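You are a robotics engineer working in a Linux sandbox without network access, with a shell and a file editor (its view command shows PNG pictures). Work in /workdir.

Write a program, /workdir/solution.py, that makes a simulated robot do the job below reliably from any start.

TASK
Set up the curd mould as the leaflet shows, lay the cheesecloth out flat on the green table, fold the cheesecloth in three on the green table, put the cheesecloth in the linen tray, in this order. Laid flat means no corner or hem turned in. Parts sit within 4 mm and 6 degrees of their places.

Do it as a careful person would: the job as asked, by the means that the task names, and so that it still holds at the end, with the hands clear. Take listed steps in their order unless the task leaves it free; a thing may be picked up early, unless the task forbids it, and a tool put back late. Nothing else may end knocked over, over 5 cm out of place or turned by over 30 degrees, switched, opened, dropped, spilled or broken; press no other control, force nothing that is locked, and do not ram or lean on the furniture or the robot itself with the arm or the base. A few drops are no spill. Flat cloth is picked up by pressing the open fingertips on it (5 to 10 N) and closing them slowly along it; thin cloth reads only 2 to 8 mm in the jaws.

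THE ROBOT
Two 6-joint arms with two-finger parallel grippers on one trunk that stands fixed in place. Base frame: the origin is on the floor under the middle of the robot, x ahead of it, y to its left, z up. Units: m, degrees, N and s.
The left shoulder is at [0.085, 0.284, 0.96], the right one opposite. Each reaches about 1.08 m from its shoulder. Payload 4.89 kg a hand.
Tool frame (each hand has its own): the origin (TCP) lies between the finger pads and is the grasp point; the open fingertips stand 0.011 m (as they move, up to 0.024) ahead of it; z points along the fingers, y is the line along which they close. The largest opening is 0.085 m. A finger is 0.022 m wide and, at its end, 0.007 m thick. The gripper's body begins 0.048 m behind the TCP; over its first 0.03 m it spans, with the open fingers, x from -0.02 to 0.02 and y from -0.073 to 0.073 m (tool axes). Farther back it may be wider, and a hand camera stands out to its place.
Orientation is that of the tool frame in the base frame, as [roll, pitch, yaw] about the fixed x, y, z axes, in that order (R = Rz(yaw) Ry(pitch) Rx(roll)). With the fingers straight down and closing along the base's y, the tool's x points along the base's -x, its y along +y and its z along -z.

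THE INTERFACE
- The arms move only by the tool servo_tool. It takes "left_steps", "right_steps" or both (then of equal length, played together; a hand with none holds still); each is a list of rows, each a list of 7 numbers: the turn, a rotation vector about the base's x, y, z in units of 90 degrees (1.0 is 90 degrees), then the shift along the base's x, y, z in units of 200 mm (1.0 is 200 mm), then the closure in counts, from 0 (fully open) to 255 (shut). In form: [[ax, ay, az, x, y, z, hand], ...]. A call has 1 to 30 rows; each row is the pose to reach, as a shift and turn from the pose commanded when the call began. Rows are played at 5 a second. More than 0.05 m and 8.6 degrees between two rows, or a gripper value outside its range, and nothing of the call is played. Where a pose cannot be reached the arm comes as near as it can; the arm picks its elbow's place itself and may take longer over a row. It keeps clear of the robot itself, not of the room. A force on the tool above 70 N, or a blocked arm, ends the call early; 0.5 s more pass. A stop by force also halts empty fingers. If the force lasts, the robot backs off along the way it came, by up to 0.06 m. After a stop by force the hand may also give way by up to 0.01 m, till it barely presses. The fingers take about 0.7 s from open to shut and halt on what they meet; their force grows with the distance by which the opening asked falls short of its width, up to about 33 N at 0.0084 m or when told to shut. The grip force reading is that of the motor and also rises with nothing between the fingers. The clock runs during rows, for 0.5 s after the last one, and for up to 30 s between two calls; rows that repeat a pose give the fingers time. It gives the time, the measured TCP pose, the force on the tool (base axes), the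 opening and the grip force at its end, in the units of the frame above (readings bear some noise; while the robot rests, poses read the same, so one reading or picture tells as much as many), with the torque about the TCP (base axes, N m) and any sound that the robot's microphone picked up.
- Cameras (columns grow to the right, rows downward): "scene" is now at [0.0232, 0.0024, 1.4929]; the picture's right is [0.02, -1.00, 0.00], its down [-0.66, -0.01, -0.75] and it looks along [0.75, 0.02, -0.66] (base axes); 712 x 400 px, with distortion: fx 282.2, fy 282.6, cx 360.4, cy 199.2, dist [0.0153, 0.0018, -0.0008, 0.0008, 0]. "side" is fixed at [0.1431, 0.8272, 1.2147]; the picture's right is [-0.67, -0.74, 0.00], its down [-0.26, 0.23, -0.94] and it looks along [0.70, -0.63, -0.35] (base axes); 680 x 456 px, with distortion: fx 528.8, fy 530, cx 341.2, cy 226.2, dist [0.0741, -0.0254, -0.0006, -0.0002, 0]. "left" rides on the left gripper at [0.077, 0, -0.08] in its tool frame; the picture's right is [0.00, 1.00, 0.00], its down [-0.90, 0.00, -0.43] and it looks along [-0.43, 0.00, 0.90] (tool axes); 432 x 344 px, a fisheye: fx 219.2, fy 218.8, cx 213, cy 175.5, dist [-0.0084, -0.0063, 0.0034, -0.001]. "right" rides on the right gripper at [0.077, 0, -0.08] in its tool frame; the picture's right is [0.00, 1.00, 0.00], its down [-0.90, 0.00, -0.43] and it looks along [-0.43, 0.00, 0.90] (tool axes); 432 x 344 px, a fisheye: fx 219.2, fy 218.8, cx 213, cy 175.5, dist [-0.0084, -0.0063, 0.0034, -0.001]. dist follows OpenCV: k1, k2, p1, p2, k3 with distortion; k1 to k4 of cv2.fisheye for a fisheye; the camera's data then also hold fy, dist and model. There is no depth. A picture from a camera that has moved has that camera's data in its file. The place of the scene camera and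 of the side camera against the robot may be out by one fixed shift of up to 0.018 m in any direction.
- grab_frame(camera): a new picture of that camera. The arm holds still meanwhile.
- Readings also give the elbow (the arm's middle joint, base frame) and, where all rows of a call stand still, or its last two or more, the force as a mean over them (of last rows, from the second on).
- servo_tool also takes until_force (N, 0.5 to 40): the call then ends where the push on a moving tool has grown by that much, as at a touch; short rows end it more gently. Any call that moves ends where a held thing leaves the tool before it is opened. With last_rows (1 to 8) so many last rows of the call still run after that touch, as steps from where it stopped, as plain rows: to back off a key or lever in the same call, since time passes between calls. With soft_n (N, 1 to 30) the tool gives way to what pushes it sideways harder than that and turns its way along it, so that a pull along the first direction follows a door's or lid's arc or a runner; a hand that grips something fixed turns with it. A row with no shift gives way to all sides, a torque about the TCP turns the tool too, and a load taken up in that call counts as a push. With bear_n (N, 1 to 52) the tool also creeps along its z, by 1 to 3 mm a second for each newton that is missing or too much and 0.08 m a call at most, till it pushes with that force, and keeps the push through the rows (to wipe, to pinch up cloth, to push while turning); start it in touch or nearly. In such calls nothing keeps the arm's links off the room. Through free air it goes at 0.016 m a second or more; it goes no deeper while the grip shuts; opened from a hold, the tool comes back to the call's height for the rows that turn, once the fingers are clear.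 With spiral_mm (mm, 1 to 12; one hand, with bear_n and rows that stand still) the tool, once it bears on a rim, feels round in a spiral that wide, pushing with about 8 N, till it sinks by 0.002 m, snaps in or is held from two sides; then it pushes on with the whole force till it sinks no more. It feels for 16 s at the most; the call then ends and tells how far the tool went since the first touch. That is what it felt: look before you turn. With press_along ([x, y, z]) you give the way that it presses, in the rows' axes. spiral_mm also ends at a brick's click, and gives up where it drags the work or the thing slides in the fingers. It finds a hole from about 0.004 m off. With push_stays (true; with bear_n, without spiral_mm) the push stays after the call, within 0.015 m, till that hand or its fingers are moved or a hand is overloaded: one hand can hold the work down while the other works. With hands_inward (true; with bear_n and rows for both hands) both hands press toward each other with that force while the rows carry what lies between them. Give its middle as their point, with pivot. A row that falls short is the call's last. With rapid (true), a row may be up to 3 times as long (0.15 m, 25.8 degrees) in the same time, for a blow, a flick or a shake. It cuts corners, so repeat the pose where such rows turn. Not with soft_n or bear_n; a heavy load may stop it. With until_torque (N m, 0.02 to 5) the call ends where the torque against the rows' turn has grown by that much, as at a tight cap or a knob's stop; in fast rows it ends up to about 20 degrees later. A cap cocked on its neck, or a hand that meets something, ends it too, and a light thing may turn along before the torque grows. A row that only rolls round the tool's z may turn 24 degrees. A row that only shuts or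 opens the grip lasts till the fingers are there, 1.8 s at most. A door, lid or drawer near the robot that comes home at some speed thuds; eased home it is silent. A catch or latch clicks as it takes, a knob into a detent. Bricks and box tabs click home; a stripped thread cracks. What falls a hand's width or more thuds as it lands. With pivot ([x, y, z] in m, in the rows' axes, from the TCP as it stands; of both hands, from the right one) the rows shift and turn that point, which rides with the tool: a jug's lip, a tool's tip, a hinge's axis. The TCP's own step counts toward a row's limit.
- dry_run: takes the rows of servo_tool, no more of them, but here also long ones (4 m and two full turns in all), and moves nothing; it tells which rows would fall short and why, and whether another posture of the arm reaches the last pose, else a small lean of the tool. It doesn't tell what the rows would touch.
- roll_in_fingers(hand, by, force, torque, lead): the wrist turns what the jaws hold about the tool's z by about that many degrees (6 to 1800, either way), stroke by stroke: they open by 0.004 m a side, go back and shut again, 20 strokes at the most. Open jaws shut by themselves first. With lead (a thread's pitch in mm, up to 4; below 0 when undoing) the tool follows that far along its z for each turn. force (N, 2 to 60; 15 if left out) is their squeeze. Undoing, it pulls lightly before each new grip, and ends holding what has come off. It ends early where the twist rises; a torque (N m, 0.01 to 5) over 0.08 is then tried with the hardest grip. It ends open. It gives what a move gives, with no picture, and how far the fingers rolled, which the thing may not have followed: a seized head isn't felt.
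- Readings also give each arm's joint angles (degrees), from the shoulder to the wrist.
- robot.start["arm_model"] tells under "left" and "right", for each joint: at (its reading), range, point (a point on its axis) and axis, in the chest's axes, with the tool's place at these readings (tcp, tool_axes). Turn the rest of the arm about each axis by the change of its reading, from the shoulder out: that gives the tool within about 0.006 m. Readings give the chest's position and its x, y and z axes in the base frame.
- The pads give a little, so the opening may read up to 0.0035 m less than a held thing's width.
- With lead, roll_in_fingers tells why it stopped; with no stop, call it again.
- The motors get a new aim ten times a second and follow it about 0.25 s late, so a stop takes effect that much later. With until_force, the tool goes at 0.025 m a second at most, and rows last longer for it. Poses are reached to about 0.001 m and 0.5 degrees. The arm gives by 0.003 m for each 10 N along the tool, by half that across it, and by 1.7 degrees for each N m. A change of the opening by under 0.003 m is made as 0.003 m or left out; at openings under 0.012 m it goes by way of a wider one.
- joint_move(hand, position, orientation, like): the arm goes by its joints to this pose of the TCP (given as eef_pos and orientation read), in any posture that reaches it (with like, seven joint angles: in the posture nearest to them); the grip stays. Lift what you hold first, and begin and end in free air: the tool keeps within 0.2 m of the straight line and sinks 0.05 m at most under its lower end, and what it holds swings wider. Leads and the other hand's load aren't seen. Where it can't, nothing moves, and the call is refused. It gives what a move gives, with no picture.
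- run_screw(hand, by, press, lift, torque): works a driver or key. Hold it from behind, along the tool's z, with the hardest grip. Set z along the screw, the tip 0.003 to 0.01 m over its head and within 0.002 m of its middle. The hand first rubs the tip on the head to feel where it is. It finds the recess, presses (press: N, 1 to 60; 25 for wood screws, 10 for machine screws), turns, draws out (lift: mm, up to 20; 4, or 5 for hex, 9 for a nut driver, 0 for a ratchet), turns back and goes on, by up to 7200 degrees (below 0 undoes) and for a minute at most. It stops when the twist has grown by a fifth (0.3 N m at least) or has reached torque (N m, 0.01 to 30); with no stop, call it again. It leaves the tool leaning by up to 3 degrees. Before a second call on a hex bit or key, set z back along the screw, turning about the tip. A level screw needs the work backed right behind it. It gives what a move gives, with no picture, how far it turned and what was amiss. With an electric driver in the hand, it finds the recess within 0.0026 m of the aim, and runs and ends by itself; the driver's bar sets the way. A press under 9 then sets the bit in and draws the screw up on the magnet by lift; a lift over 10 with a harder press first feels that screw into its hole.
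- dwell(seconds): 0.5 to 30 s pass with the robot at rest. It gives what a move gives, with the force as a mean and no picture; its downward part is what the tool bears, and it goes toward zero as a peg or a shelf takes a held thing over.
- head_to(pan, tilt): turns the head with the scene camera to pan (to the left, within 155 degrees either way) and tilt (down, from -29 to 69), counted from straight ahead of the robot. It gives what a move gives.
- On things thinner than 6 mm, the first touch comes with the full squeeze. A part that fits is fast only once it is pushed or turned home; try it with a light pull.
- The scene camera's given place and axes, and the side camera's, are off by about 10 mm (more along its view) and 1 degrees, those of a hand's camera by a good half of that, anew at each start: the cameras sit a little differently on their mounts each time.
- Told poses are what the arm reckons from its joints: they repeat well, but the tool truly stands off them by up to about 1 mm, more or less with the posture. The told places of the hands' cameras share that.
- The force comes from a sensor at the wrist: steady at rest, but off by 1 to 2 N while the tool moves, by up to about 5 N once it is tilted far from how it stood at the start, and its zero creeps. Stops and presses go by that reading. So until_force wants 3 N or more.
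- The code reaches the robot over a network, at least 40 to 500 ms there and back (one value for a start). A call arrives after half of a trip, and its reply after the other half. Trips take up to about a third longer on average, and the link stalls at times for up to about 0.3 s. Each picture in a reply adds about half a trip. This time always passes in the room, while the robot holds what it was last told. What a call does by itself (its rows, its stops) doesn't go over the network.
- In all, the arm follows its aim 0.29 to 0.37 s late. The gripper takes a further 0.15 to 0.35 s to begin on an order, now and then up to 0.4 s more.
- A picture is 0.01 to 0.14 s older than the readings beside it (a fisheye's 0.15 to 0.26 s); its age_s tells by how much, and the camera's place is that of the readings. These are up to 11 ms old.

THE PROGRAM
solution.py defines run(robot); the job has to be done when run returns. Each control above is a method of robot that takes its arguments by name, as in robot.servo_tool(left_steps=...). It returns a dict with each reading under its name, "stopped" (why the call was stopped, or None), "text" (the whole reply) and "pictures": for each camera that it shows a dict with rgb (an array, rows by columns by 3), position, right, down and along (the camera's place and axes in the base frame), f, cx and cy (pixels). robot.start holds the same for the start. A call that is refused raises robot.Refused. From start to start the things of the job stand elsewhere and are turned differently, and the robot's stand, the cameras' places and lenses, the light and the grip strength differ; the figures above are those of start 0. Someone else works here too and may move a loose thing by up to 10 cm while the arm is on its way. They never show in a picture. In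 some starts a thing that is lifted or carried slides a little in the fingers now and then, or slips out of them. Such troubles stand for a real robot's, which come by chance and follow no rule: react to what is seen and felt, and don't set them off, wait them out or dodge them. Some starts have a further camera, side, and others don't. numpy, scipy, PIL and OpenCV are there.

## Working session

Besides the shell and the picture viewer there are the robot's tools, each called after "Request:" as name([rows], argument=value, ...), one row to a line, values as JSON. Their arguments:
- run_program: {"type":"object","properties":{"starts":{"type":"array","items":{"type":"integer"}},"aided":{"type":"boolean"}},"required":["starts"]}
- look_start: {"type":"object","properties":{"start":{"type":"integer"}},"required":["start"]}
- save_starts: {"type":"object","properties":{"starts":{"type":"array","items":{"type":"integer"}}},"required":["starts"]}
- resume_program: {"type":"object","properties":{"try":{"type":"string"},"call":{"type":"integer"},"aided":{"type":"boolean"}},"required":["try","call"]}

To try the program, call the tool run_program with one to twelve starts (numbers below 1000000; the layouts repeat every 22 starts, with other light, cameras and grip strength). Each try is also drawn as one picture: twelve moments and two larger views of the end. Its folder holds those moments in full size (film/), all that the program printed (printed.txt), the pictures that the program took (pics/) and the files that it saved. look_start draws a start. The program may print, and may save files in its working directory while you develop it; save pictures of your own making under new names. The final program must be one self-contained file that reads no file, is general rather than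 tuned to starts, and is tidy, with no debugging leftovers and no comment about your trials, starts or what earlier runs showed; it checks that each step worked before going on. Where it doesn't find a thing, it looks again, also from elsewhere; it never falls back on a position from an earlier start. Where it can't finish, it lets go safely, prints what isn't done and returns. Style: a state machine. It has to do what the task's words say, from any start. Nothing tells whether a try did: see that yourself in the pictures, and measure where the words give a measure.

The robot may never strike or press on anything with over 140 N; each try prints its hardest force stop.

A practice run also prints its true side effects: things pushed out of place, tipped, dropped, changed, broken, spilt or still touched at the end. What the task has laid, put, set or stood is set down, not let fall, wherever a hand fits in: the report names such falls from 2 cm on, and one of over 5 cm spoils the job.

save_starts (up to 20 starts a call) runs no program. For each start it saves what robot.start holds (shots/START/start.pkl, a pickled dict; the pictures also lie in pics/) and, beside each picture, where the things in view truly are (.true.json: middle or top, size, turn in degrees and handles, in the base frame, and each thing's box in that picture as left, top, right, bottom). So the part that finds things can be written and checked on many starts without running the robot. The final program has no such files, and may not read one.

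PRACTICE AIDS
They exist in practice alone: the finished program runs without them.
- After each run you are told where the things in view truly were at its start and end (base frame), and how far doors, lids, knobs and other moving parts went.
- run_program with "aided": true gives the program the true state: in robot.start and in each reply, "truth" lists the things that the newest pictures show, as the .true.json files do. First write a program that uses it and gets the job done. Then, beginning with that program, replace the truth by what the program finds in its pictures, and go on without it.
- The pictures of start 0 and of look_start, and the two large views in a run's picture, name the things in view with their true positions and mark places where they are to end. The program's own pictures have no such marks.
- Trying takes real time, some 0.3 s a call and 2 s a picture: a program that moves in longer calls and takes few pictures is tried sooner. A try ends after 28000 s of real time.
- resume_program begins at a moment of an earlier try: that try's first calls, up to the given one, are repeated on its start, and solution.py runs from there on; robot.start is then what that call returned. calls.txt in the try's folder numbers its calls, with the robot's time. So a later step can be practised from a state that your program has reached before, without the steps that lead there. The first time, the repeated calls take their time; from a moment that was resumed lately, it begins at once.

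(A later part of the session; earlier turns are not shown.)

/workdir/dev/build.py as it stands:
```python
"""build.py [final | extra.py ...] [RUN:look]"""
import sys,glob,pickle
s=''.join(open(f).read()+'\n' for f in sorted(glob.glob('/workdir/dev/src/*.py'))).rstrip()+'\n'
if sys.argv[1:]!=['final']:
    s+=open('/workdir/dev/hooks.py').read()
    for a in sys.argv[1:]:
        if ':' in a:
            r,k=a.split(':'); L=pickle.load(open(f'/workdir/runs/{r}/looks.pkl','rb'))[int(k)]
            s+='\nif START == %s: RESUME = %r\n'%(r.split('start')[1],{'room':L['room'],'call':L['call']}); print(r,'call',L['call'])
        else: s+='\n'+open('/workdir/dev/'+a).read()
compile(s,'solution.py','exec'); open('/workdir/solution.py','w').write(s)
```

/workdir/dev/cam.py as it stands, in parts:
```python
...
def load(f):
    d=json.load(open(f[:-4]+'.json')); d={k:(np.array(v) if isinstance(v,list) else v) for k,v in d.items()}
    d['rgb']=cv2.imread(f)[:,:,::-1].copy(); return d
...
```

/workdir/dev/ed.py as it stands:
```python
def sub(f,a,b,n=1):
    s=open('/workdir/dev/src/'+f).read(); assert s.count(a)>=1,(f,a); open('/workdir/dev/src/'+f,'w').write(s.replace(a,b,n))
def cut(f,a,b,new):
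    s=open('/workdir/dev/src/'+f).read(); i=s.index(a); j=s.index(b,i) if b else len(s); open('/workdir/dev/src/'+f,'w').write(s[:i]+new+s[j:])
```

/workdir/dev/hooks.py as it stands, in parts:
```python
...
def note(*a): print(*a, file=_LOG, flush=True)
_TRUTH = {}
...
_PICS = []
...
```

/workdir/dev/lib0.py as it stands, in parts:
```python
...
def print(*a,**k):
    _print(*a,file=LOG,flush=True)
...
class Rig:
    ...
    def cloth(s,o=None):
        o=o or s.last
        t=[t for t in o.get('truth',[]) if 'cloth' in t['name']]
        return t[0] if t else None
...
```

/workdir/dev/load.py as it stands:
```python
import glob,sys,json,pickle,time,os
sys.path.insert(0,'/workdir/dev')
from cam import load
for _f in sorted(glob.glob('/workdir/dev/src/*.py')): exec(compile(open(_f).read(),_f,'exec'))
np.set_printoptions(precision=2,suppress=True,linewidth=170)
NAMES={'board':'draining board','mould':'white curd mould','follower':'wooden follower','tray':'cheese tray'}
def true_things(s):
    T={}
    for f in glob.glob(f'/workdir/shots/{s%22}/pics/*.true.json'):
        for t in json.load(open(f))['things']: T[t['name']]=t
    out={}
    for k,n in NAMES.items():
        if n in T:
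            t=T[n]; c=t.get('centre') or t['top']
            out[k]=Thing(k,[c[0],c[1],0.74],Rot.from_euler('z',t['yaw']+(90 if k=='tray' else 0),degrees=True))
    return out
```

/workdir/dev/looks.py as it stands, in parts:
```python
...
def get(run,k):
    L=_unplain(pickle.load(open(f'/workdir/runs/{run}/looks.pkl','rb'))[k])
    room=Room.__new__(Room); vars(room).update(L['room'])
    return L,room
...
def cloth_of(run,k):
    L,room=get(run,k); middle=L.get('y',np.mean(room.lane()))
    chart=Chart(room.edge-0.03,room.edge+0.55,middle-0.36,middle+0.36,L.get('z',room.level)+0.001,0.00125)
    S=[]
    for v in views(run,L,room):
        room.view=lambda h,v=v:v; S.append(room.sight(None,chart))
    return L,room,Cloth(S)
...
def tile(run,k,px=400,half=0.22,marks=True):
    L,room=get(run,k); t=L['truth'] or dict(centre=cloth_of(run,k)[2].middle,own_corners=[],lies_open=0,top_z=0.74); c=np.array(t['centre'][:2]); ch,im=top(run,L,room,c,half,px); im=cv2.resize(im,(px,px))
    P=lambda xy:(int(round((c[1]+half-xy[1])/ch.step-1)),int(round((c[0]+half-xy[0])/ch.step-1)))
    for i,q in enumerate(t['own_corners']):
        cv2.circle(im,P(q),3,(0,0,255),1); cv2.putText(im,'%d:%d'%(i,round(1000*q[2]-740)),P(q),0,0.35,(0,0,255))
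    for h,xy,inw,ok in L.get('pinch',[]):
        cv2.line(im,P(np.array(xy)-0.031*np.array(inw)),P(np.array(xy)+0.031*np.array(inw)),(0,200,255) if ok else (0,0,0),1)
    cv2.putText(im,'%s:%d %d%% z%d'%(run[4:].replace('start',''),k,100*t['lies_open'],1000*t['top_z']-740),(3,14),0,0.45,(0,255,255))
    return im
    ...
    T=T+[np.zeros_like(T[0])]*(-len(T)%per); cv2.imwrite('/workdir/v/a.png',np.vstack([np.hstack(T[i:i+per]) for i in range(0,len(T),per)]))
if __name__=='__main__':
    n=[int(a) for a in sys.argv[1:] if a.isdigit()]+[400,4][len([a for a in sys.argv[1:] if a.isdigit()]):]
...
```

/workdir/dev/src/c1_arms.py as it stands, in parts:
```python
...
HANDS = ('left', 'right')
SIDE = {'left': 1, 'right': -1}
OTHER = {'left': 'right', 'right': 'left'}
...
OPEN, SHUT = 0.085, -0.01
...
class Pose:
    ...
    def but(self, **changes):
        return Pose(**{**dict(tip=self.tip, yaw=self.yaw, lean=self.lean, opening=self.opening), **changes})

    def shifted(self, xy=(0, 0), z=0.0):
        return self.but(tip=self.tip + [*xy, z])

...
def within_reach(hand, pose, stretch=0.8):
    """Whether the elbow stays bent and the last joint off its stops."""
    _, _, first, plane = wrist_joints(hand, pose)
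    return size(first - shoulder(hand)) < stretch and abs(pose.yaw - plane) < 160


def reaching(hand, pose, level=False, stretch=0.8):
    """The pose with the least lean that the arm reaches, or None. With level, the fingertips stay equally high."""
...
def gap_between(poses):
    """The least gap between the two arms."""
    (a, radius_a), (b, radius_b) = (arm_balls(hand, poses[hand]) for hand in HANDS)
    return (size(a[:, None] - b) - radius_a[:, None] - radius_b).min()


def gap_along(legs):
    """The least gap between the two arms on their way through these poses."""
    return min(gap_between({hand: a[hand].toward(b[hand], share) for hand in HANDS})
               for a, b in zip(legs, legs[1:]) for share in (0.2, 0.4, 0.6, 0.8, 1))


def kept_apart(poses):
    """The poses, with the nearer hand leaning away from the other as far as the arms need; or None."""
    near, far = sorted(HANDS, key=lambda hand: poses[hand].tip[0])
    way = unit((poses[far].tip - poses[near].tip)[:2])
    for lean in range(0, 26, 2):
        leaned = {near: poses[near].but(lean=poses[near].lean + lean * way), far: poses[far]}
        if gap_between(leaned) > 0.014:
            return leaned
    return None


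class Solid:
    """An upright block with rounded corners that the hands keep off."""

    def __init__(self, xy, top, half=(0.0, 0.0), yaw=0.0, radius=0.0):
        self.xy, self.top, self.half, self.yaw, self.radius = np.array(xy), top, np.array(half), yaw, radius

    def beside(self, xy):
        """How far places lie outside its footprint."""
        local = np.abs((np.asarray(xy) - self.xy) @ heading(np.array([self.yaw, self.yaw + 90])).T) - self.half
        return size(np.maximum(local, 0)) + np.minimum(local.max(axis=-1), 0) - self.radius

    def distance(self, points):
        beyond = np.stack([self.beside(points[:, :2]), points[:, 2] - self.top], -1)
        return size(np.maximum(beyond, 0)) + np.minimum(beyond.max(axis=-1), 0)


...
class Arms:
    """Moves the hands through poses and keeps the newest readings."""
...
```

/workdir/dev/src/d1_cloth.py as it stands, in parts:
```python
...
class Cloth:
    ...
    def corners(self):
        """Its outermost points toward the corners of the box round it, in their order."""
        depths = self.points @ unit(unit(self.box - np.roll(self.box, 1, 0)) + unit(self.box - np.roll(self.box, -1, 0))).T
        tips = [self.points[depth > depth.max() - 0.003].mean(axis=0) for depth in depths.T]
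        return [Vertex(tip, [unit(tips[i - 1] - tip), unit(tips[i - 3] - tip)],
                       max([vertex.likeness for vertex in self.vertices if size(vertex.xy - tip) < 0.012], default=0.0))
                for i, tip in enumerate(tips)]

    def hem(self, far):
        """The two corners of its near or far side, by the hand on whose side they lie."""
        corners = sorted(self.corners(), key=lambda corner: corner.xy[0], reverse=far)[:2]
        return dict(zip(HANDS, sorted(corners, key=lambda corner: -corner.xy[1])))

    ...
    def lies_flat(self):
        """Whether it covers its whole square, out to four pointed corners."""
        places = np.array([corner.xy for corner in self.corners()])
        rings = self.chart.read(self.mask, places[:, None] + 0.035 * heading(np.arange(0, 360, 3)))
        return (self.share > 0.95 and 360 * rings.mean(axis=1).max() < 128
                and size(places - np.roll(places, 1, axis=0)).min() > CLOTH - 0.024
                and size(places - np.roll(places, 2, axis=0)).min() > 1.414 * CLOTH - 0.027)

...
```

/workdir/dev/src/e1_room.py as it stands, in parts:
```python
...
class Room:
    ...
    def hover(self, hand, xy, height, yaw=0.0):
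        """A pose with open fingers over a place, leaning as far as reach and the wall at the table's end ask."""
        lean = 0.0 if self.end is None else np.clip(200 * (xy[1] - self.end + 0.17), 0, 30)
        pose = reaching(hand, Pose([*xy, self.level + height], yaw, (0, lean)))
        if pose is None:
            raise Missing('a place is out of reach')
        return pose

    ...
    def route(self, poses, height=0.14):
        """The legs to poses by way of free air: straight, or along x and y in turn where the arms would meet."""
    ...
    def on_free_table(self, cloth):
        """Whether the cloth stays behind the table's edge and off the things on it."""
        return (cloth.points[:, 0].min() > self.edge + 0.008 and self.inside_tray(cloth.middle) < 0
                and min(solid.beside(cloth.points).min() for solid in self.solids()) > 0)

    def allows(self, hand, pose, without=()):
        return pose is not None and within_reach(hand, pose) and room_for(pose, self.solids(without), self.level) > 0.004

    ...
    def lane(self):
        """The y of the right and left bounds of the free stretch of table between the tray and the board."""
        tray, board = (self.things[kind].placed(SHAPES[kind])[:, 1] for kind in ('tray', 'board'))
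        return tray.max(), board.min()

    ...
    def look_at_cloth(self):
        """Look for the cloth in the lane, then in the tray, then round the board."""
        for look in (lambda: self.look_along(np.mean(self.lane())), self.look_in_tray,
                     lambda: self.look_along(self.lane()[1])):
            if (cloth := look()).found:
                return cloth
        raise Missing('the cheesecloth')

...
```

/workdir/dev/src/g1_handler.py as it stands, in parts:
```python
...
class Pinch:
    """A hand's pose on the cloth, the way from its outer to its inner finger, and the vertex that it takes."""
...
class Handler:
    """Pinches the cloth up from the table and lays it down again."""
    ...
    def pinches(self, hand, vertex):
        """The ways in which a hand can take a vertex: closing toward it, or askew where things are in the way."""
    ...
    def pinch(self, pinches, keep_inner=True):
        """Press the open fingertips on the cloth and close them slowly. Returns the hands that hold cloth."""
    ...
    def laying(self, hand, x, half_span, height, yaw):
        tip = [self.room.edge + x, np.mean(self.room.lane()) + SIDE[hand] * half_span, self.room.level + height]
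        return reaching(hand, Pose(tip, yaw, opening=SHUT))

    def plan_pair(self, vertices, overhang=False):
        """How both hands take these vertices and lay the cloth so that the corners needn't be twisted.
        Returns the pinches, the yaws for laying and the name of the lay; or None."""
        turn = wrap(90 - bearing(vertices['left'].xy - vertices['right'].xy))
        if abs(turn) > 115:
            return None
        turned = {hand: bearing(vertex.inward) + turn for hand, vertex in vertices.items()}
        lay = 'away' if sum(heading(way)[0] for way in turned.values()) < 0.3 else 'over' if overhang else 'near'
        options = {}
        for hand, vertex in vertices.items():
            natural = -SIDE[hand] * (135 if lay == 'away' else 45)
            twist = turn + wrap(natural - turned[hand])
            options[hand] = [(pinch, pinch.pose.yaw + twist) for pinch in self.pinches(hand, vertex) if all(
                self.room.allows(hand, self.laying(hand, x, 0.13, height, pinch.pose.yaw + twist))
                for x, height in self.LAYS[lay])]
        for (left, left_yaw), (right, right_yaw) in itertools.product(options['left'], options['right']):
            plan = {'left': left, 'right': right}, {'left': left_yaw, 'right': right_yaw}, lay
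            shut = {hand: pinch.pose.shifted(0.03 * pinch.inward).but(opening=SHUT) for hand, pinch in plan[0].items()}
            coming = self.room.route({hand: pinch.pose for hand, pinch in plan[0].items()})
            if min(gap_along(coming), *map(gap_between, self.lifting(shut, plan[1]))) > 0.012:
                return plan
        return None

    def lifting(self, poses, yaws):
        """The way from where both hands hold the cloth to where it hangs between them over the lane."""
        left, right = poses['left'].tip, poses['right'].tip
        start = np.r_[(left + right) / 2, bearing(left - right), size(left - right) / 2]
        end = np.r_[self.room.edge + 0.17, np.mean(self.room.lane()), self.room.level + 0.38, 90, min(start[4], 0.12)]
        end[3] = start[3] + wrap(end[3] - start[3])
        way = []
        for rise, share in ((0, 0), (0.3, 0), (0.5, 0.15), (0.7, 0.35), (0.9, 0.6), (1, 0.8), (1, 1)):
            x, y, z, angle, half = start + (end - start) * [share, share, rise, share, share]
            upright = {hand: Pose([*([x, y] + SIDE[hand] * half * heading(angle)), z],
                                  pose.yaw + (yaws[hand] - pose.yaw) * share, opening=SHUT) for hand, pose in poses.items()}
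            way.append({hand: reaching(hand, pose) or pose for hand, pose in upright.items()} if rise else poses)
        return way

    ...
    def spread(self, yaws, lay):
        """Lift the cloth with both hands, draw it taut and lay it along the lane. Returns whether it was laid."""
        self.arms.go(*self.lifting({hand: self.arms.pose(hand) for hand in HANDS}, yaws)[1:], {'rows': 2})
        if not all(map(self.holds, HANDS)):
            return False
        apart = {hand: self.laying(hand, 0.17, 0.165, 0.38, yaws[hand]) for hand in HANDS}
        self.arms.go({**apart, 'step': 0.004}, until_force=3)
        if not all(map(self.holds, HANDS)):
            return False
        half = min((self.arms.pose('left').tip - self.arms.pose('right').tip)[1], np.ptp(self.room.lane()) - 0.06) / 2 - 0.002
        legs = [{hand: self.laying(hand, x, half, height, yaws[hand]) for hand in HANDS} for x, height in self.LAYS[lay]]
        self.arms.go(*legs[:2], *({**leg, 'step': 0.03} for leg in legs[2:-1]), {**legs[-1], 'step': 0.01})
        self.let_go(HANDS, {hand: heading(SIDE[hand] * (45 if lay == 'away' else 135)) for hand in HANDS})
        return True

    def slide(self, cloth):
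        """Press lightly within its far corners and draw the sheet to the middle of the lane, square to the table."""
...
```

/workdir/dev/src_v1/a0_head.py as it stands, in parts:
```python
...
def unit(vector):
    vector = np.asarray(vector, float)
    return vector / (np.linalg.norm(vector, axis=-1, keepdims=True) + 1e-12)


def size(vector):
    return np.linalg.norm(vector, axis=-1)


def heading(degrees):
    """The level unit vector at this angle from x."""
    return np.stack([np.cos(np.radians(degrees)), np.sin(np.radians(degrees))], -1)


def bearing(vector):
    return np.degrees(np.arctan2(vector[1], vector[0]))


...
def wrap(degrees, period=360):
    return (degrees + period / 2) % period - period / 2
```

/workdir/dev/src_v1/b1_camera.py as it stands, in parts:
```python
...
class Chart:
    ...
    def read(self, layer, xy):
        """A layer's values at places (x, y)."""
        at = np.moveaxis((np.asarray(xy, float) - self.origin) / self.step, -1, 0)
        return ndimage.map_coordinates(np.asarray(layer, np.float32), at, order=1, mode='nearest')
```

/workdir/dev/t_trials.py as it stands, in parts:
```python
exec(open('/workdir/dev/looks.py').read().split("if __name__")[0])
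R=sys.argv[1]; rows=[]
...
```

```bash
cd /workdir; cat > dev/t_flat.py <<'E'
exec(open('/workdir/dev/looks.py').read().split("if __name__")[0])
import re,multiprocessing
def one(a):
    run,k=a
    L,room,c=cloth_of(run,k); cs=c.corners(); P=np.array([q.xy for q in cs]); T=np.array(L['truth']['own_corners'])
    ang=[360*np.mean(c.chart.read(c.mask,q.xy+0.035*heading(np.arange(0,360,3)))) for q in cs]
    tc=[np.argmin(size(T[:,:2]-p)) for p in P]
    o=np.argsort(P[:,0]+0.3*P[:,1])
    return (L['truth']['lies_open'],'%s:%d %.2f a%.2f free %d flat %d side %.3f diag %.3f ang %s off %s z %s tside %s'%(run[4:].replace('start',''),k,L['truth']['lies_open'],c.share,room.on_free_table(c),c.lies_flat(),size(P-np.roll(P,1,0)).min(),size(P-np.roll(P,2,0)).min(),np.int32(ang)[o],np.int32(1000*size(T[tc,:2]-P))[o],np.int32(1000*T[tc,2]-740)[o],np.int32(1000*min(size(T-np.roll(T,1,0))))))
J=[(d[5:],k) for d in sorted(glob.glob('runs/'+sys.argv[1]+'_start*')) for k,L in enumerate(pickle.load(open(d+'/looks.pkl','rb'))) if L['truth'] and L['truth']['lies_open']>=0.97]
with multiprocessing.get_context('fork').Pool(2) as p: out=p.map(one,J)
print(len(out))
for _,o in sorted(out): print(o)
E
time python dev/t_flat.py 034 > /tmp/flat.txt; awk 'NR==1 || NR%2==0' /tmp/flat.txt | tr -s ' '
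```

```text
105
44:34 0.97 a0.99 free 1 flat 0 side 0.292 diag 0.410 ang [110 133 112 110] off [1 1 0 4] z [1 1 3 1] tside 291
45:30 0.97 a0.97 free 1 flat 0 side 0.264 diag 0.394 ang [108 124 123 102] off [ 2 3 30 3] z [ 7 1 11 9] tside 265
46:27 0.97 a0.99 free 1 flat 0 side 0.285 diag 0.409 ang [108 118 136 110] off [3 3 3 1] z [1 1 9 1] tside 287
47:7 0.97 a0.98 free 1 flat 0 side 0.280 diag 0.400 ang [113 105 93 148] off [ 2 2 5 23] z [3 1 1 1] tside 270
52:14 0.97 a0.97 free 0 flat 0 side 0.280 diag 0.399 ang [111 133 101 92] off [1 5 4 1] z [ 1 13 1 4] tside 280
60:15 0.97 a0.97 free 1 flat 0 side 0.271 diag 0.398 ang [105 129 142 127] off [2 1 2 5] z [ 6 17 1 1] tside 275
60:3 0.97 a0.95 free 1 flat 1 side 0.296 diag 0.423 ang [104 114 97 91] off [2 2 3 1] z [13 1 1 1] tside 300
60:44 0.97 a0.97 free 1 flat 0 side 0.285 diag 0.396 ang [110 138 136 121] off [4 5 3 0] z [ 1 14 1 1] tside 284
61:37 0.97 a0.96 free 1 flat 0 side 0.273 diag 0.403 ang [129 107 129 136] off [ 0 0 4 17] z [8 1 1 1] tside 274
44:37 0.98 a0.99 free 1 flat 0 side 0.293 diag 0.412 ang [110 129 118 110] off [3 2 1 3] z [1 1 9 1] tside 294
45:10 0.98 a0.98 free 1 flat 0 side 0.263 diag 0.400 ang [104 114 143 96] off [ 2 3 31 1] z [ 8 1 10 1] tside 264
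45:17 0.98 a0.99 free 1 flat 0 side 0.291 diag 0.407 ang [110 118 155 108] off [ 4 2 10 1] z [3 1 1 1] tside 286
45:25 0.98 a0.98 free 1 flat 0 side 0.268 diag 0.404 ang [106 108 123 103] off [ 2 2 23 1] z [7 2 6 5] tside 263
46:19 0.98 a1.00 free 1 flat 0 side 0.290 diag 0.413 ang [ 97 120 136 114] off [4 3 2 2] z [1 1 8 1] tside 292
47:12 0.98 a0.99 free 1 flat 0 side 0.291 diag 0.410 ang [112 110 114 152] off [ 2 1 4 11] z [4 1 1 1] tside 285
47:24 0.98 a0.98 free 1 flat 0 side 0.281 diag 0.399 ang [110 110 105 161] off [ 2 2 4 20] z [5 1 1 1] tside 273
47:29 0.98 a0.98 free 0 flat 0 side 0.283 diag 0.399 ang [110 106 110 165] off [ 2 1 3 19] z [5 1 1 1] tside 273
47:9 0.98 a0.99 free 1 flat 0 side 0.281 diag 0.404 ang [110 108 94 148] off [ 2 1 5 24] z [3 1 1 1] tside 271
52:19 0.98 a1.00 free 1 flat 0 side 0.296 diag 0.410 ang [108 135 125 110] off [1 5 2 3] z [ 1 14 1 1] tside 292
57:29 0.98 a0.98 free 1 flat 0 side 0.292 diag 0.409 ang [123 108 108 127] off [6 4 3 5] z [ 1 1 1 12] tside 291
57:34 0.98 a0.98 free 1 flat 0 side 0.285 diag 0.409 ang [115 105 116 143] off [3 2 2 1] z [1 5 1 4] tside 286
60:12 0.98 a0.98 free 1 flat 0 side 0.294 diag 0.419 ang [101 127 97 105] off [5 2 3 2] z [ 1 16 1 1] tside 294
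60:19 0.98 a0.98 free 1 flat 0 side 0.282 diag 0.403 ang [111 146 123 114] off [ 3 12 3 1] z [ 1 21 1 1] tside 285
60:32 0.98 a0.98 free 1 flat 0 side 0.287 diag 0.406 ang [107 137 130 119] off [3 5 2 0] z [ 1 17 1 1] tside 284
60:37 0.98 a0.98 free 1 flat 0 side 0.292 diag 0.404 ang [104 138 129 103] off [3 9 2 1] z [ 1 17 1 1] tside 289
60:42 0.98 a0.99 free 1 flat 0 side 0.293 diag 0.405 ang [103 135 132 127] off [3 6 2 0] z [ 1 16 1 1] tside 287
61:19 0.98 a0.98 free 1 flat 0 side 0.292 diag 0.416 ang [128 113 110 112] off [2 2 4 3] z [ 7 12 1 1] tside 293
61:34 0.98 a0.99 free 1 flat 0 side 0.291 diag 0.415 ang [132 110 116 121] off [0 1 3 3] z [10 1 1 1] tside 292
62:19 0.98 a0.99 free 1 flat 1 side 0.301 diag 0.429 ang [ 96 103 99 108] off [2 3 1 1] z [1 3 1 3] tside 301
44:14 0.99 a0.99 free 1 flat 1 side 0.293 diag 0.423 ang [111 112 122 104] off [1 1 2 3] z [1 3 7 2] tside 292
44:32 0.99 a0.99 free 1 flat 0 side 0.295 diag 0.415 ang [112 132 112 108] off [2 1 1 3] z [1 1 3 1] tside 292
45:20 0.99 a0.99 free 1 flat 0 side 0.289 diag 0.406 ang [107 120 145 110] off [ 2 3 11 1] z [9 1 1 1] tside 284
45:35 0.99 a0.98 free 1 flat 0 side 0.275 diag 0.394 ang [110 120 161 102] off [ 3 3 24 4] z [ 9 1 7 11] tside 268
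46:32 0.99 a0.99 free 0 flat 0 side 0.289 diag 0.410 ang [118 120 137 117] off [4 3 2 1] z [1 1 9 1] tside 290
46:37 0.99 a1.00 free 0 flat 0 side 0.290 diag 0.410 ang [109 121 140 109] off [3 2 2 1] z [1 1 9 1] tside 292
47:22 0.99 a0.98 free 0 flat 0 side 0.279 diag 0.398 ang [110 112 107 161] off [ 2 1 3 19] z [5 1 1 1] tside 271
47:37 0.99 a0.99 free 0 flat 0 side 0.283 diag 0.402 ang [109 116 109 170] off [ 2 2 4 17] z [ 5 1 1 10] tside 275
52:17 0.99 a0.99 free 1 flat 0 side 0.286 diag 0.397 ang [110 131 168 116] off [ 2 6 17 3] z [ 1 13 1 1] tside 276
54:16 0.99 a1.00 free 1 flat 0 side 0.296 diag 0.411 ang [132 102 102 120] off [5 3 2 6] z [ 1 1 1 11] tside 295
54:25 0.99 a0.99 free 1 flat 0 side 0.290 diag 0.408 ang [137 112 117 123] off [7 2 1 7] z [ 1 1 1 13] tside 287
55:3 0.99 a0.98 free 1 flat 1 side 0.294 diag 0.424 ang [120 102 118 99] off [2 2 1 4] z [1 5 1 1] tside 294
60:22 0.99 a0.98 free 1 flat 0 side 0.291 diag 0.407 ang [103 135 130 108] off [0 6 4 3] z [ 9 17 1 1] tside 292
60:29 0.99 a0.97 free 1 flat 0 side 0.284 diag 0.395 ang [102 143 129 118] off [3 7 3 2] z [ 1 16 1 1] tside 287
61:39 0.99 a0.99 free 1 flat 0 side 0.290 diag 0.412 ang [139 113 114 127] off [1 1 3 2] z [11 1 1 1] tside 290
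61:46 0.99 a0.99 free 1 flat 0 side 0.283 diag 0.398 ang [134 112 114 168] off [ 3 1 3 19] z [8 1 1 1] tside 274
45:12 1.00 a0.99 free 1 flat 0 side 0.284 diag 0.411 ang [108 116 142 97] off [ 2 2 15 2] z [8 1 1 1] tside 285
46:24 1.00 a1.00 free 1 flat 0 side 0.292 diag 0.413 ang [109 116 138 102] off [3 2 2 1] z [1 1 8 1] tside 293
47:42 1.00 a0.99 free 0 flat 0 side 0.280 diag 0.405 ang [110 108 110 161] off [ 1 2 3 25] z [5 1 1 1] tside 275
54:33 1.00 a1.00 free 0 flat 1 side 0.300 diag 0.424 ang [106 112 108 118] off [3 4 1 5] z [ 3 1 1 13] tside 299
60:14 1.00 a0.98 free 1 flat 0 side 0.287 diag 0.417 ang [104 132 100 103] off [3 5 3 1] z [ 7 18 1 1] tside 287
61:21 1.00 a0.99 free 1 flat 0 side 0.294 diag 0.416 ang [131 112 108 113] off [3 1 2 3] z [8 3 1 1] tside 296
61:4 1.00 a0.99 free 1 flat 1 side 0.304 diag 0.434 ang [104 109 101 97] off [3 1 3 3] z [1 1 3 1] tside 306
62:14 1.00 a1.00 free 1 flat 1 side 0.301 diag 0.427 ang [108 108 96 105] off [0 0 0 2] z [9 6 1 1] tside 301
real	0m52.001s
user	1m27.408s
sys	0m9.650s
```

```bash
cd /workdir; python dev/looks.py 034_start45:12,35 034_start47:42 034_start60:3,29 034_start46:37 034_start61:4,46 034_start52:17 034_start44:9,11,34 380 4
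```

```text
(no output)
```

View /workdir/v/a.png

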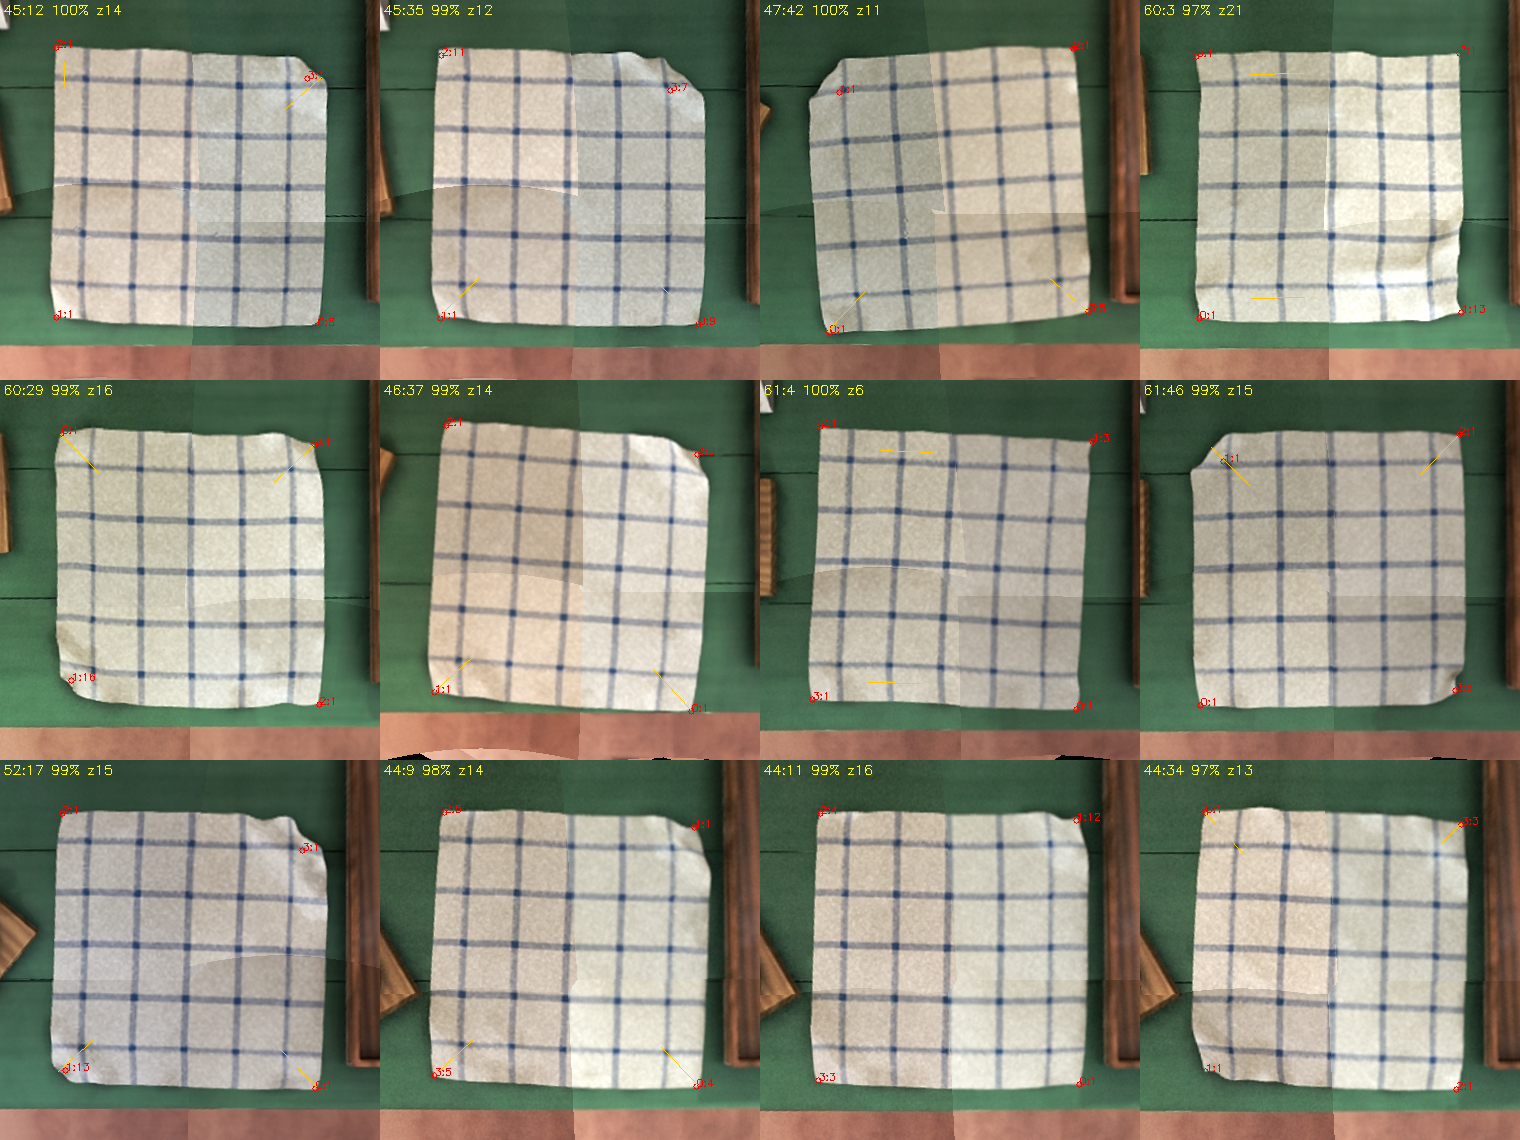

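```bash
cd /workdir; python dev/looks.py 034_start47:5,6,7,8,9,10,11,12,13,14 034_start45:8,9,10,11,12,13,14,15,16,17 300 5
```

```text
(no output)
```

View /workdir/v/a.png

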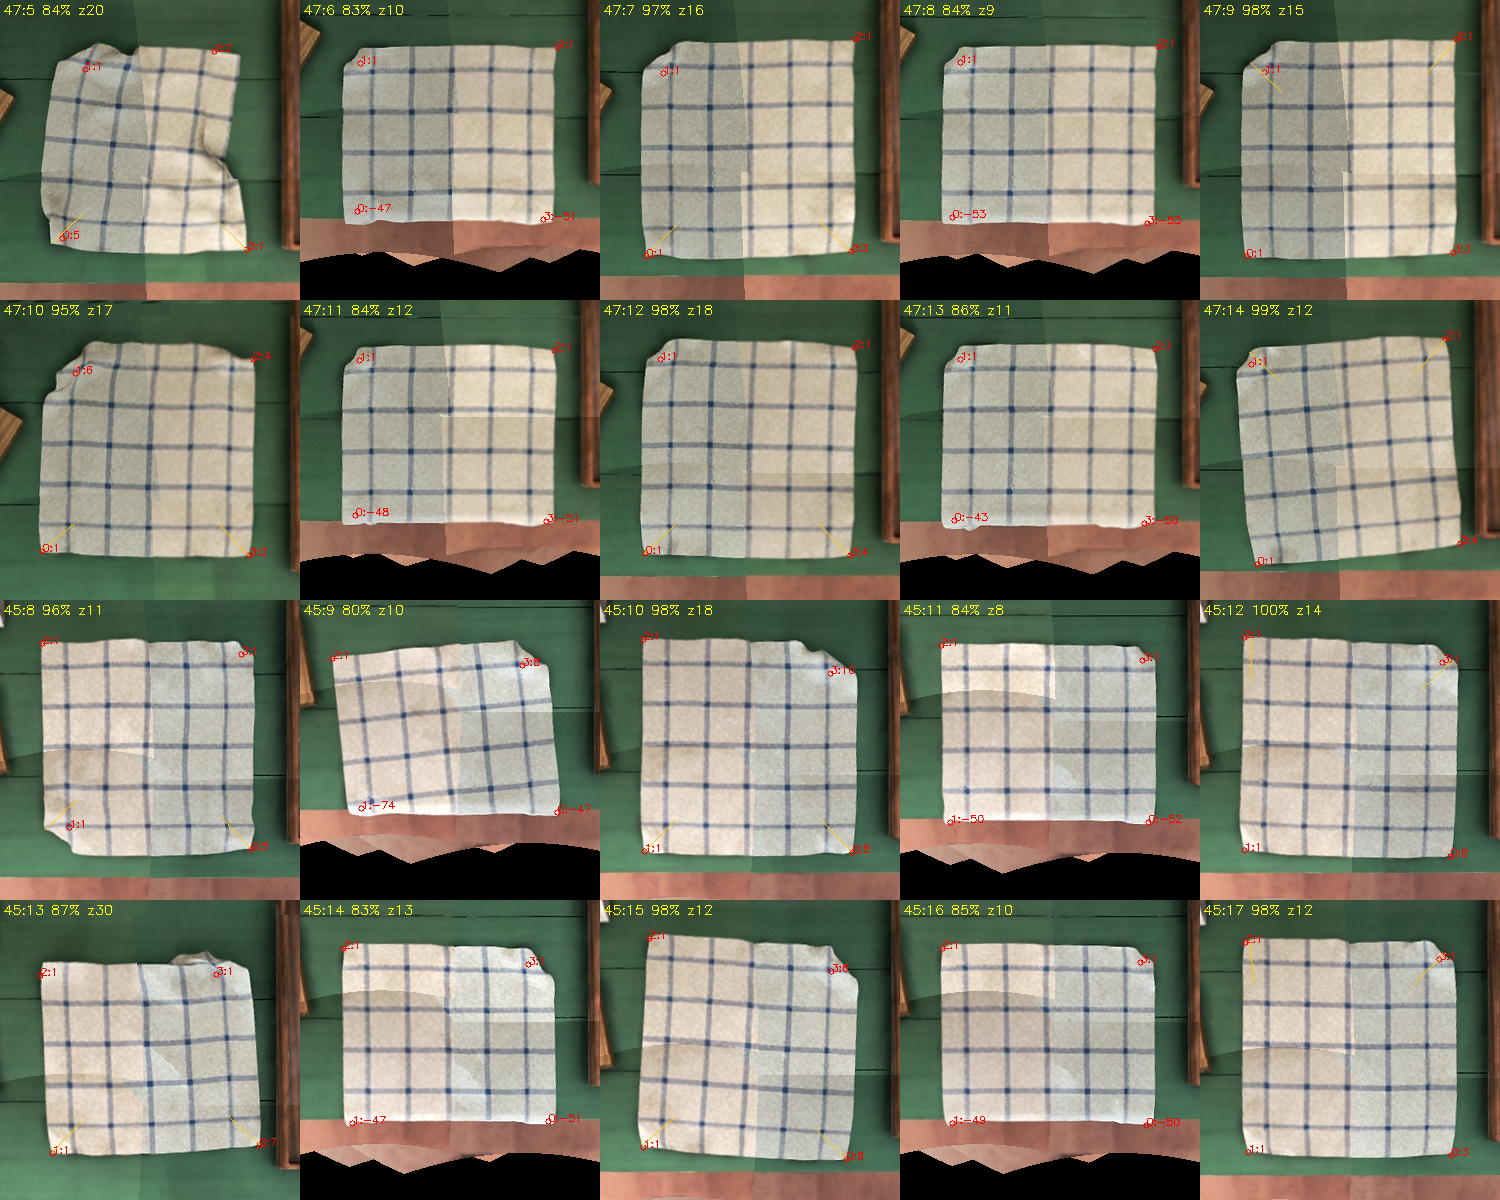

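```bash
cd /workdir; cat > dev/x7.py <<'E'
def side(cloth, s):
    near, far = cloth.hem(False)[s], cloth.hem(True)[s]
    return {s: far, OTHER[s]: near}
_go = Arms.go
def go(self, *legs, **o):
    r = _go(self, *legs, **o)
    if o.get('until_force') == 3:
        self.robot.grab_frame(camera='scene'); note('   HANG', _PICS[-1], _TRUTH['cheesecloth']['own_corners'])
    return r
Arms.go = go
def olay(job, ends):
    H = job.handler
    plan = H.plan_pair(ends, True); note('PLAN', plan and plan[1:])
    H.pinch(plan[0]); H.spread(*plan[1:])
    job.cloth = job.room.look_at_cloth(); H.slide(job.cloth); job.cloth = job.room.look_at_cloth()
def main(job):
    job.done = 1
    job.cloth = job.room.look_at_cloth()
    olay(job, job.cloth.hem(False))
    olay(job, side(job.cloth, 'left'))
    olay(job, side(job.cloth, 'left'))
E
cat > /tmp/t.py <<'E'
exec(open('/workdir/dev/looks.py').read().split("if __name__")[0])
def side(cloth, s):
    near, far = cloth.hem(False)[s], cloth.hem(True)[s]
    return {s: far, OTHER[s]: near}
class FA:
    def __init__(s,room): s.room=room
    def pose(s,h): return s.room.hover(h,[s.room.edge+0.2,np.mean(s.room.lane())+0.11*SIDE[h]],0.29)
for run,k in [('034_start47',7),('034_start45',12),('034_start46',37),('034_start44',9),('034_start52',17),('034_start54',16),('034_start57',29),('034_start60',29),('034_start61',46),('034_start62',14),('034_start55',3)]:
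    L,room,c=cloth_of(run,k); room.arms=FA(room); H=Handler(room)
    print(run,[ (p:=H.plan_pair(side(c,s),True)) and ({h:round(q.pose.yaw) for h,q in p[0].items()},p[2]) for s in HANDS])
E
python /tmp/t.py; python dev/build.py x7.py 034_start47:7
```

```text
034_start47 [None, ({'left': -5, 'right': 47}, 'over')]
034_start45 [({'left': -88, 'right': 4}, 'over'), ({'left': -6, 'right': 1}, 'over')]
034_start46 [({'left': -50, 'right': 2}, 'over'), ({'left': -8, 'right': 1}, 'over')]
034_start44 [({'left': -48, 'right': 3}, 'over'), ({'left': -6, 'right': 3}, 'over')]
034_start52 [({'left': -8, 'right': 3}, 'over'), ({'left': -6, 'right': 83}, 'over')]
034_start54 [({'left': -88, 'right': 3}, 'over'), ({'left': -8, 'right': 82}, 'over')]
034_start57 [({'left': -84, 'right': 6}, 'over'), ({'left': -5, 'right': 5}, 'over')]
034_start60 [({'left': -5, 'right': 4}, 'over'), ({'left': -6, 'right': 44}, 'over')]
034_start61 [({'left': -85, 'right': 5}, 'over'), ({'left': -4, 'right': 6}, 'over')]
034_start62 [({'left': -43, 'right': 6}, 'over'), ({'left': -4, 'right': 86}, 'over')]
034_start55 [({'left': 0, 'right': 52}, 'over'), None]
034_start47 call 192
```

```bash
cd /workdir; cat > /tmp/t.py <<'E'
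exec(open('/workdir/dev/looks.py').read().split("if __name__")[0])
def side(cloth, s):
    near, far = cloth.hem(False)[s], cloth.hem(True)[s]
    return {s: far, OTHER[s]: near}
class FA:
    def __init__(s,room): s.room=room
    def pose(s,h): return s.room.hover(h,[s.room.edge+0.2,np.mean(s.room.lane())+0.11*SIDE[h]],0.29)
for run,k in [('034_start47',7),('034_start45',12)]:
  L,room,c=cloth_of(run,k); room.arms=FA(room); H=Handler(room)
  for s in HANDS:
    V=side(c,s); turn = wrap(90 - bearing(V['left'].xy - V['right'].xy)); O={}
    for h,v in V.items():
        twist = turn + wrap(-SIDE[h]*45 - bearing(v.inward) - turn)
        O[h]=[(p,p.pose.yaw+twist) for p in H.pinches(h,v)]
        print(run,s,h,v.xy,[(round(p.pose.yaw),round(y),all(room.allows(h,H.laying(h,x,0.13,z,y)) for x,z in H.LAYS['over'])) for p,y in O[h]])
    for (l,ly),(r,ry) in itertools.product(O['left'][:2],O['right'][:2]):
        P={'left':l,'right':r}; shut={h:p.pose.shifted(0.03*p.inward).but(opening=SHUT) for h,p in P.items()}
        print('   ',round(l.pose.yaw),round(r.pose.yaw),'%.3f'%gap_along(room.route({h:p.pose for h,p in P.items()})),np.round([gap_between(q) for q in H.lifting(shut,{'left':ly,'right':ry})],3).tolist())
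E
python /tmp/t.py
```

```text
034_start47 left left [0.89 0.04] [(-43, 45, True), (137, 225, False), (-83, 5, True), (97, 185, False), (-3, 85, True)]
034_start47 left right [0.61 0.05] [(45, 135, True), (-135, -45, True), (5, 95, True), (85, 175, False), (-95, -5, True)]
    -43 45 0.009 [-0.027, -0.027, -0.004, 0.042, 0.077, 0.081, 0.081]
    -43 -135 0.030 [0.054, -0.009, -0.004, 0.021, 0.026, 0.032, 0.032]
    137 45 0.009 [-0.027, -0.027, -0.002, 0.038, 0.078, 0.078, 0.078]
    137 -135 0.074 [0.054, -0.009, -0.002, 0.038, 0.078, 0.078, 0.078]
034_start47 right right [ 0.92 -0.25] [(47, -45, True), (-133, -225, False), (7, -85, True), (87, -5, True), (-93, -185, False)]
034_start47 right left [ 0.61 -0.25] [(-45, -135, True), (-85, -175, False), (95, 5, True), (-5, -95, True)]
    -45 47 0.023 [-0.019, -0.019, -0.004, 0.028, 0.077, 0.101, 0.1]
    -45 -133 0.023 [-0.019, -0.019, -0.004, 0.028, 0.077, 0.101, 0.103]
    -85 47 0.014 [-0.037, -0.031, -0.028, 0.005, 0.059, 0.066, 0.066]
    -85 -133 0.014 [-0.037, -0.031, -0.028, 0.005, 0.059, 0.078, 0.078]
034_start45 left left [0.92 0.01] [(-88, 5, True), (92, 185, False), (-8, 85, True)]
034_start45 left right [0.61 0.01] [(44, 135, True), (-136, -45, True), (4, 95, True), (84, 175, False), (-96, -5, True)]
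    -88 44 0.042 [0.031, -0.0, 0.028, 0.071, 0.088, 0.09, 0.089]
    -88 -136 0.035 [0.056, -0.0, 0.028, 0.052, 0.057, 0.064, 0.071]
    92 44 0.028 [0.031, -0.0, 0.028, 0.071, 0.084, 0.081, 0.079]
    92 -136 0.028 [0.056, -0.0, 0.028, 0.052, 0.064, 0.067, 0.071]
034_start45 right right [ 0.89 -0.29] [(41, -45, True), (-139, -225, False), (1, -85, True), (81, -5, True), (-99, -185, False)]
034_start45 right left [ 0.6  -0.29] [(-46, -135, True), (-86, -175, True), (94, 5, True), (-6, -95, True)]
    -46 41 0.002 [-0.039, -0.039, -0.026, 0.007, 0.062, 0.088, 0.086]
    -46 -139 0.002 [-0.039, -0.039, -0.026, 0.007, 0.062, 0.09, 0.089]
    -86 41 -0.003 [-0.053, -0.036, -0.031, -0.007, 0.049, 0.053, 0.053]
    -86 -139 -0.003 [-0.053, -0.036, -0.031, -0.007, 0.051, 0.074, 0.069]
```

```bash
cd /workdir; python - <<'E'
exec(open('dev/ed.py').read())
cut('c1_arms.py','def kept_apart(','class Solid:','''def kept_apart(poses, level=False):
    """The poses, with the hands leaning away from each other as far as the arms need and reach; or None."""
    leaned = dict(poses)
    for _ in range(13):
        if gap_between(leaned) > 0.014:
            return leaned
        for hand, pose in leaned.items():
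            way = unit((poses[OTHER[hand]].tip - pose.tip)[:2])
            way = heading(pose.yaw) * np.sign(heading(pose.yaw) @ way) if level else way
            if within_reach(hand, further := pose.but(lean=pose.lean + 2 * way)):
                leaned[hand] = further
    return None


''')
cut('g1_handler.py',"        for (left, left_yaw), (right, right_yaw) in","    def lifting",'''        for (left, left_yaw), (right, right_yaw) in itertools.product(options['left'], options['right']):
            pinches, yaws = {'left': left, 'right': right}, {'left': left_yaw, 'right': right_yaw}
            shut = kept_apart({hand: pinch.pose.shifted(self.OPENING / 2 * pinch.inward) for hand, pinch in pinches.items()}, True)
            if shut is None or None in self.lifting(shut, yaws):
                continue
            poses = {hand: pinch.pose.but(lean=shut[hand].lean) for hand, pinch in pinches.items()}
            if all(self.room.allows(*entry) for entry in poses.items()) and gap_along(self.room.route(poses)) > 0.012:
                return {hand: Pinch(poses[hand], pinch.inward, pinch.vertex) for hand, pinch in pinches.items()}, yaws, lay
        return None

''')
sub('g1_handler.py',"((0, 0), (0.3, 0), (0.5, 0.15)","((0.3, 0), (0.5, 0.15)")
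sub('g1_handler.py',"way.append({hand: reaching(hand, pose) or pose for hand, pose in upright.items()} if rise else poses)","way.append(kept_apart({hand: reaching(hand, pose) or pose for hand, pose in upright.items()}))")
sub('g1_handler.py',"""        self.arms.go(*self.lifting({hand: self.arms.pose(hand) for hand in HANDS}, yaws)[1:], {'rows': 2})""","""        self.arms.go(*filter(None, self.lifting({hand: self.arms.pose(hand) for hand in HANDS}, yaws)), {'rows': 2})""")
E
cat > /tmp/t.py <<'E'
exec(open('/workdir/dev/looks.py').read().split("if __name__")[0])
def side(cloth, s):
    near, far = cloth.hem(False)[s], cloth.hem(True)[s]
    return {s: far, OTHER[s]: near}
class FA:
    def __init__(s,room): s.room=room
    def pose(s,h): return s.room.hover(h,[s.room.edge+0.2,np.mean(s.room.lane())+0.11*SIDE[h]],0.29)
for run,k in [('034_start47',7),('034_start45',12),('034_start46',37),('034_start44',9),('034_start52',17),('034_start54',16),('034_start57',29),('034_start60',29),('034_start61',46),('034_start62',14),('034_start55',3)]:
    L,room,c=cloth_of(run,k); room.arms=FA(room); H=Handler(room); t=time.time()
    print(run,[ (p:=H.plan_pair(side(c,s),True)) and ({h:(round(q.pose.yaw),round(size(q.pose.lean)),round(p[1][h])) for h,q in p[0].items()}) for s in HANDS],'%.1f'%(time.time()-t))
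E
python /tmp/t.py; python dev/build.py x7.py 034_start47:7
```

```text
034_start47 [{'left': (-43, 2, 45), 'right': (45, 10, 135)}, {'left': (-45, 6, -135), 'right': (47, 6, -45)}] 0.2
034_start45 [{'left': (-88, 10, 5), 'right': (44, 0, 135)}, {'left': (-46, 8, -135), 'right': (41, 8, -45)}] 0.6
034_start46 [{'left': (-50, 2, 45), 'right': (2, 0, 95)}, {'left': (-48, 6, -135), 'right': (41, 6, -45)}] 0.3
034_start44 [{'left': (-48, 0, 45), 'right': (3, 0, 95)}, {'left': (-46, 6, -135), 'right': (43, 6, -45)}] 0.3
034_start52 [{'left': (-48, 8, 45), 'right': (43, 8, 135)}, {'left': (-46, 12, -135), 'right': (3, 10, -85)}] 0.4
034_start54 [{'left': (-88, 6, 5), 'right': (43, 6, 135)}, {'left': (-48, 6, -135), 'right': (82, 6, -5)}] 0.3
034_start57 [{'left': (-44, 8, 45), 'right': (6, 0, 95)}, {'left': (-45, 8, -135), 'right': (45, 8, -45)}] 0.4
034_start60 [{'left': (-45, 8, 45), 'right': (44, 8, 135)}, {'left': (-46, 8, -135), 'right': (4, 4, -85)}] 0.3
034_start61 [{'left': (-85, 8, 5), 'right': (45, 2, 135)}, {'left': (-44, 8, -135), 'right': (46, 8, -45)}] 0.4
034_start62 [{'left': (-43, 4, 45), 'right': (6, 0, 95)}, {'left': (-44, 6, -135), 'right': (86, 6, -5)}] 0.3
034_start55 [{'left': (0, 0, 85), 'right': (52, 0, 135)}, {'left': (-38, 12, -135), 'right': (10, 6, -85)}] 0.3
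034_start47 call 192
```

Request:
resume_program(try="034_start47", call=192, aided=true)

```text
start 47: the program ran to its end; ended at 617 s after 111 calls; force stops 0; side effects: none; picture: runs/035_start47/film.png
truly, at the start (base frame, m): draining board middle [0.822, 0.184, 0.753], turned 149.0 degrees; white curd mould middle [0.838, 0.501, 0.769], turned 128.0 degrees; wooden follower middle [0.851, 0.351, 0.762], turned 136.0 degrees; cheesecloth middle [0.88, -0.06, 0.767], its own corners [[0.822, -0.033, 0.746], [0.853, -0.125, 0.741], [0.807, -0.036, 0.767], [0.928, 0.02, 0.741]], 18% lying open; green table top [0.875, -0.05, 0.74], turned -90.0 degrees; cheese tray top [0.825, -0.4, 0.746], turned -90.0 degrees; linen tray middle [0.825, -0.4, 0.755], turned -90.0 degrees
truly, at the end (base frame, m): draining board middle [0.822, 0.184, 0.753], turned 149.0 degrees; white curd mould middle [0.821, 0.185, 0.787], turned 129.0 degrees; wooden follower middle [0.821, 0.186, 0.818], turned 136.0 degrees; cheesecloth middle [0.762, -0.1, 0.741], its own corners [[0.918, -0.257, 0.741], [0.606, -0.254, 0.741], [0.61, 0.051, 0.741], [0.906, 0.04, 0.752]], 99% lying open; green table top [0.875, -0.05, 0.74], turned -90.0 degrees; cheese tray top [0.825, -0.4, 0.746], turned -90.0 degrees; linen tray middle [0.825, -0.4, 0.755], turned -90.0 degrees
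98 [c0+ c3+] O 80 > 100 [c1+ c0+] O 81 > 100 [c2+ c1+] O 81 > 99 | done 1 real 1528
```

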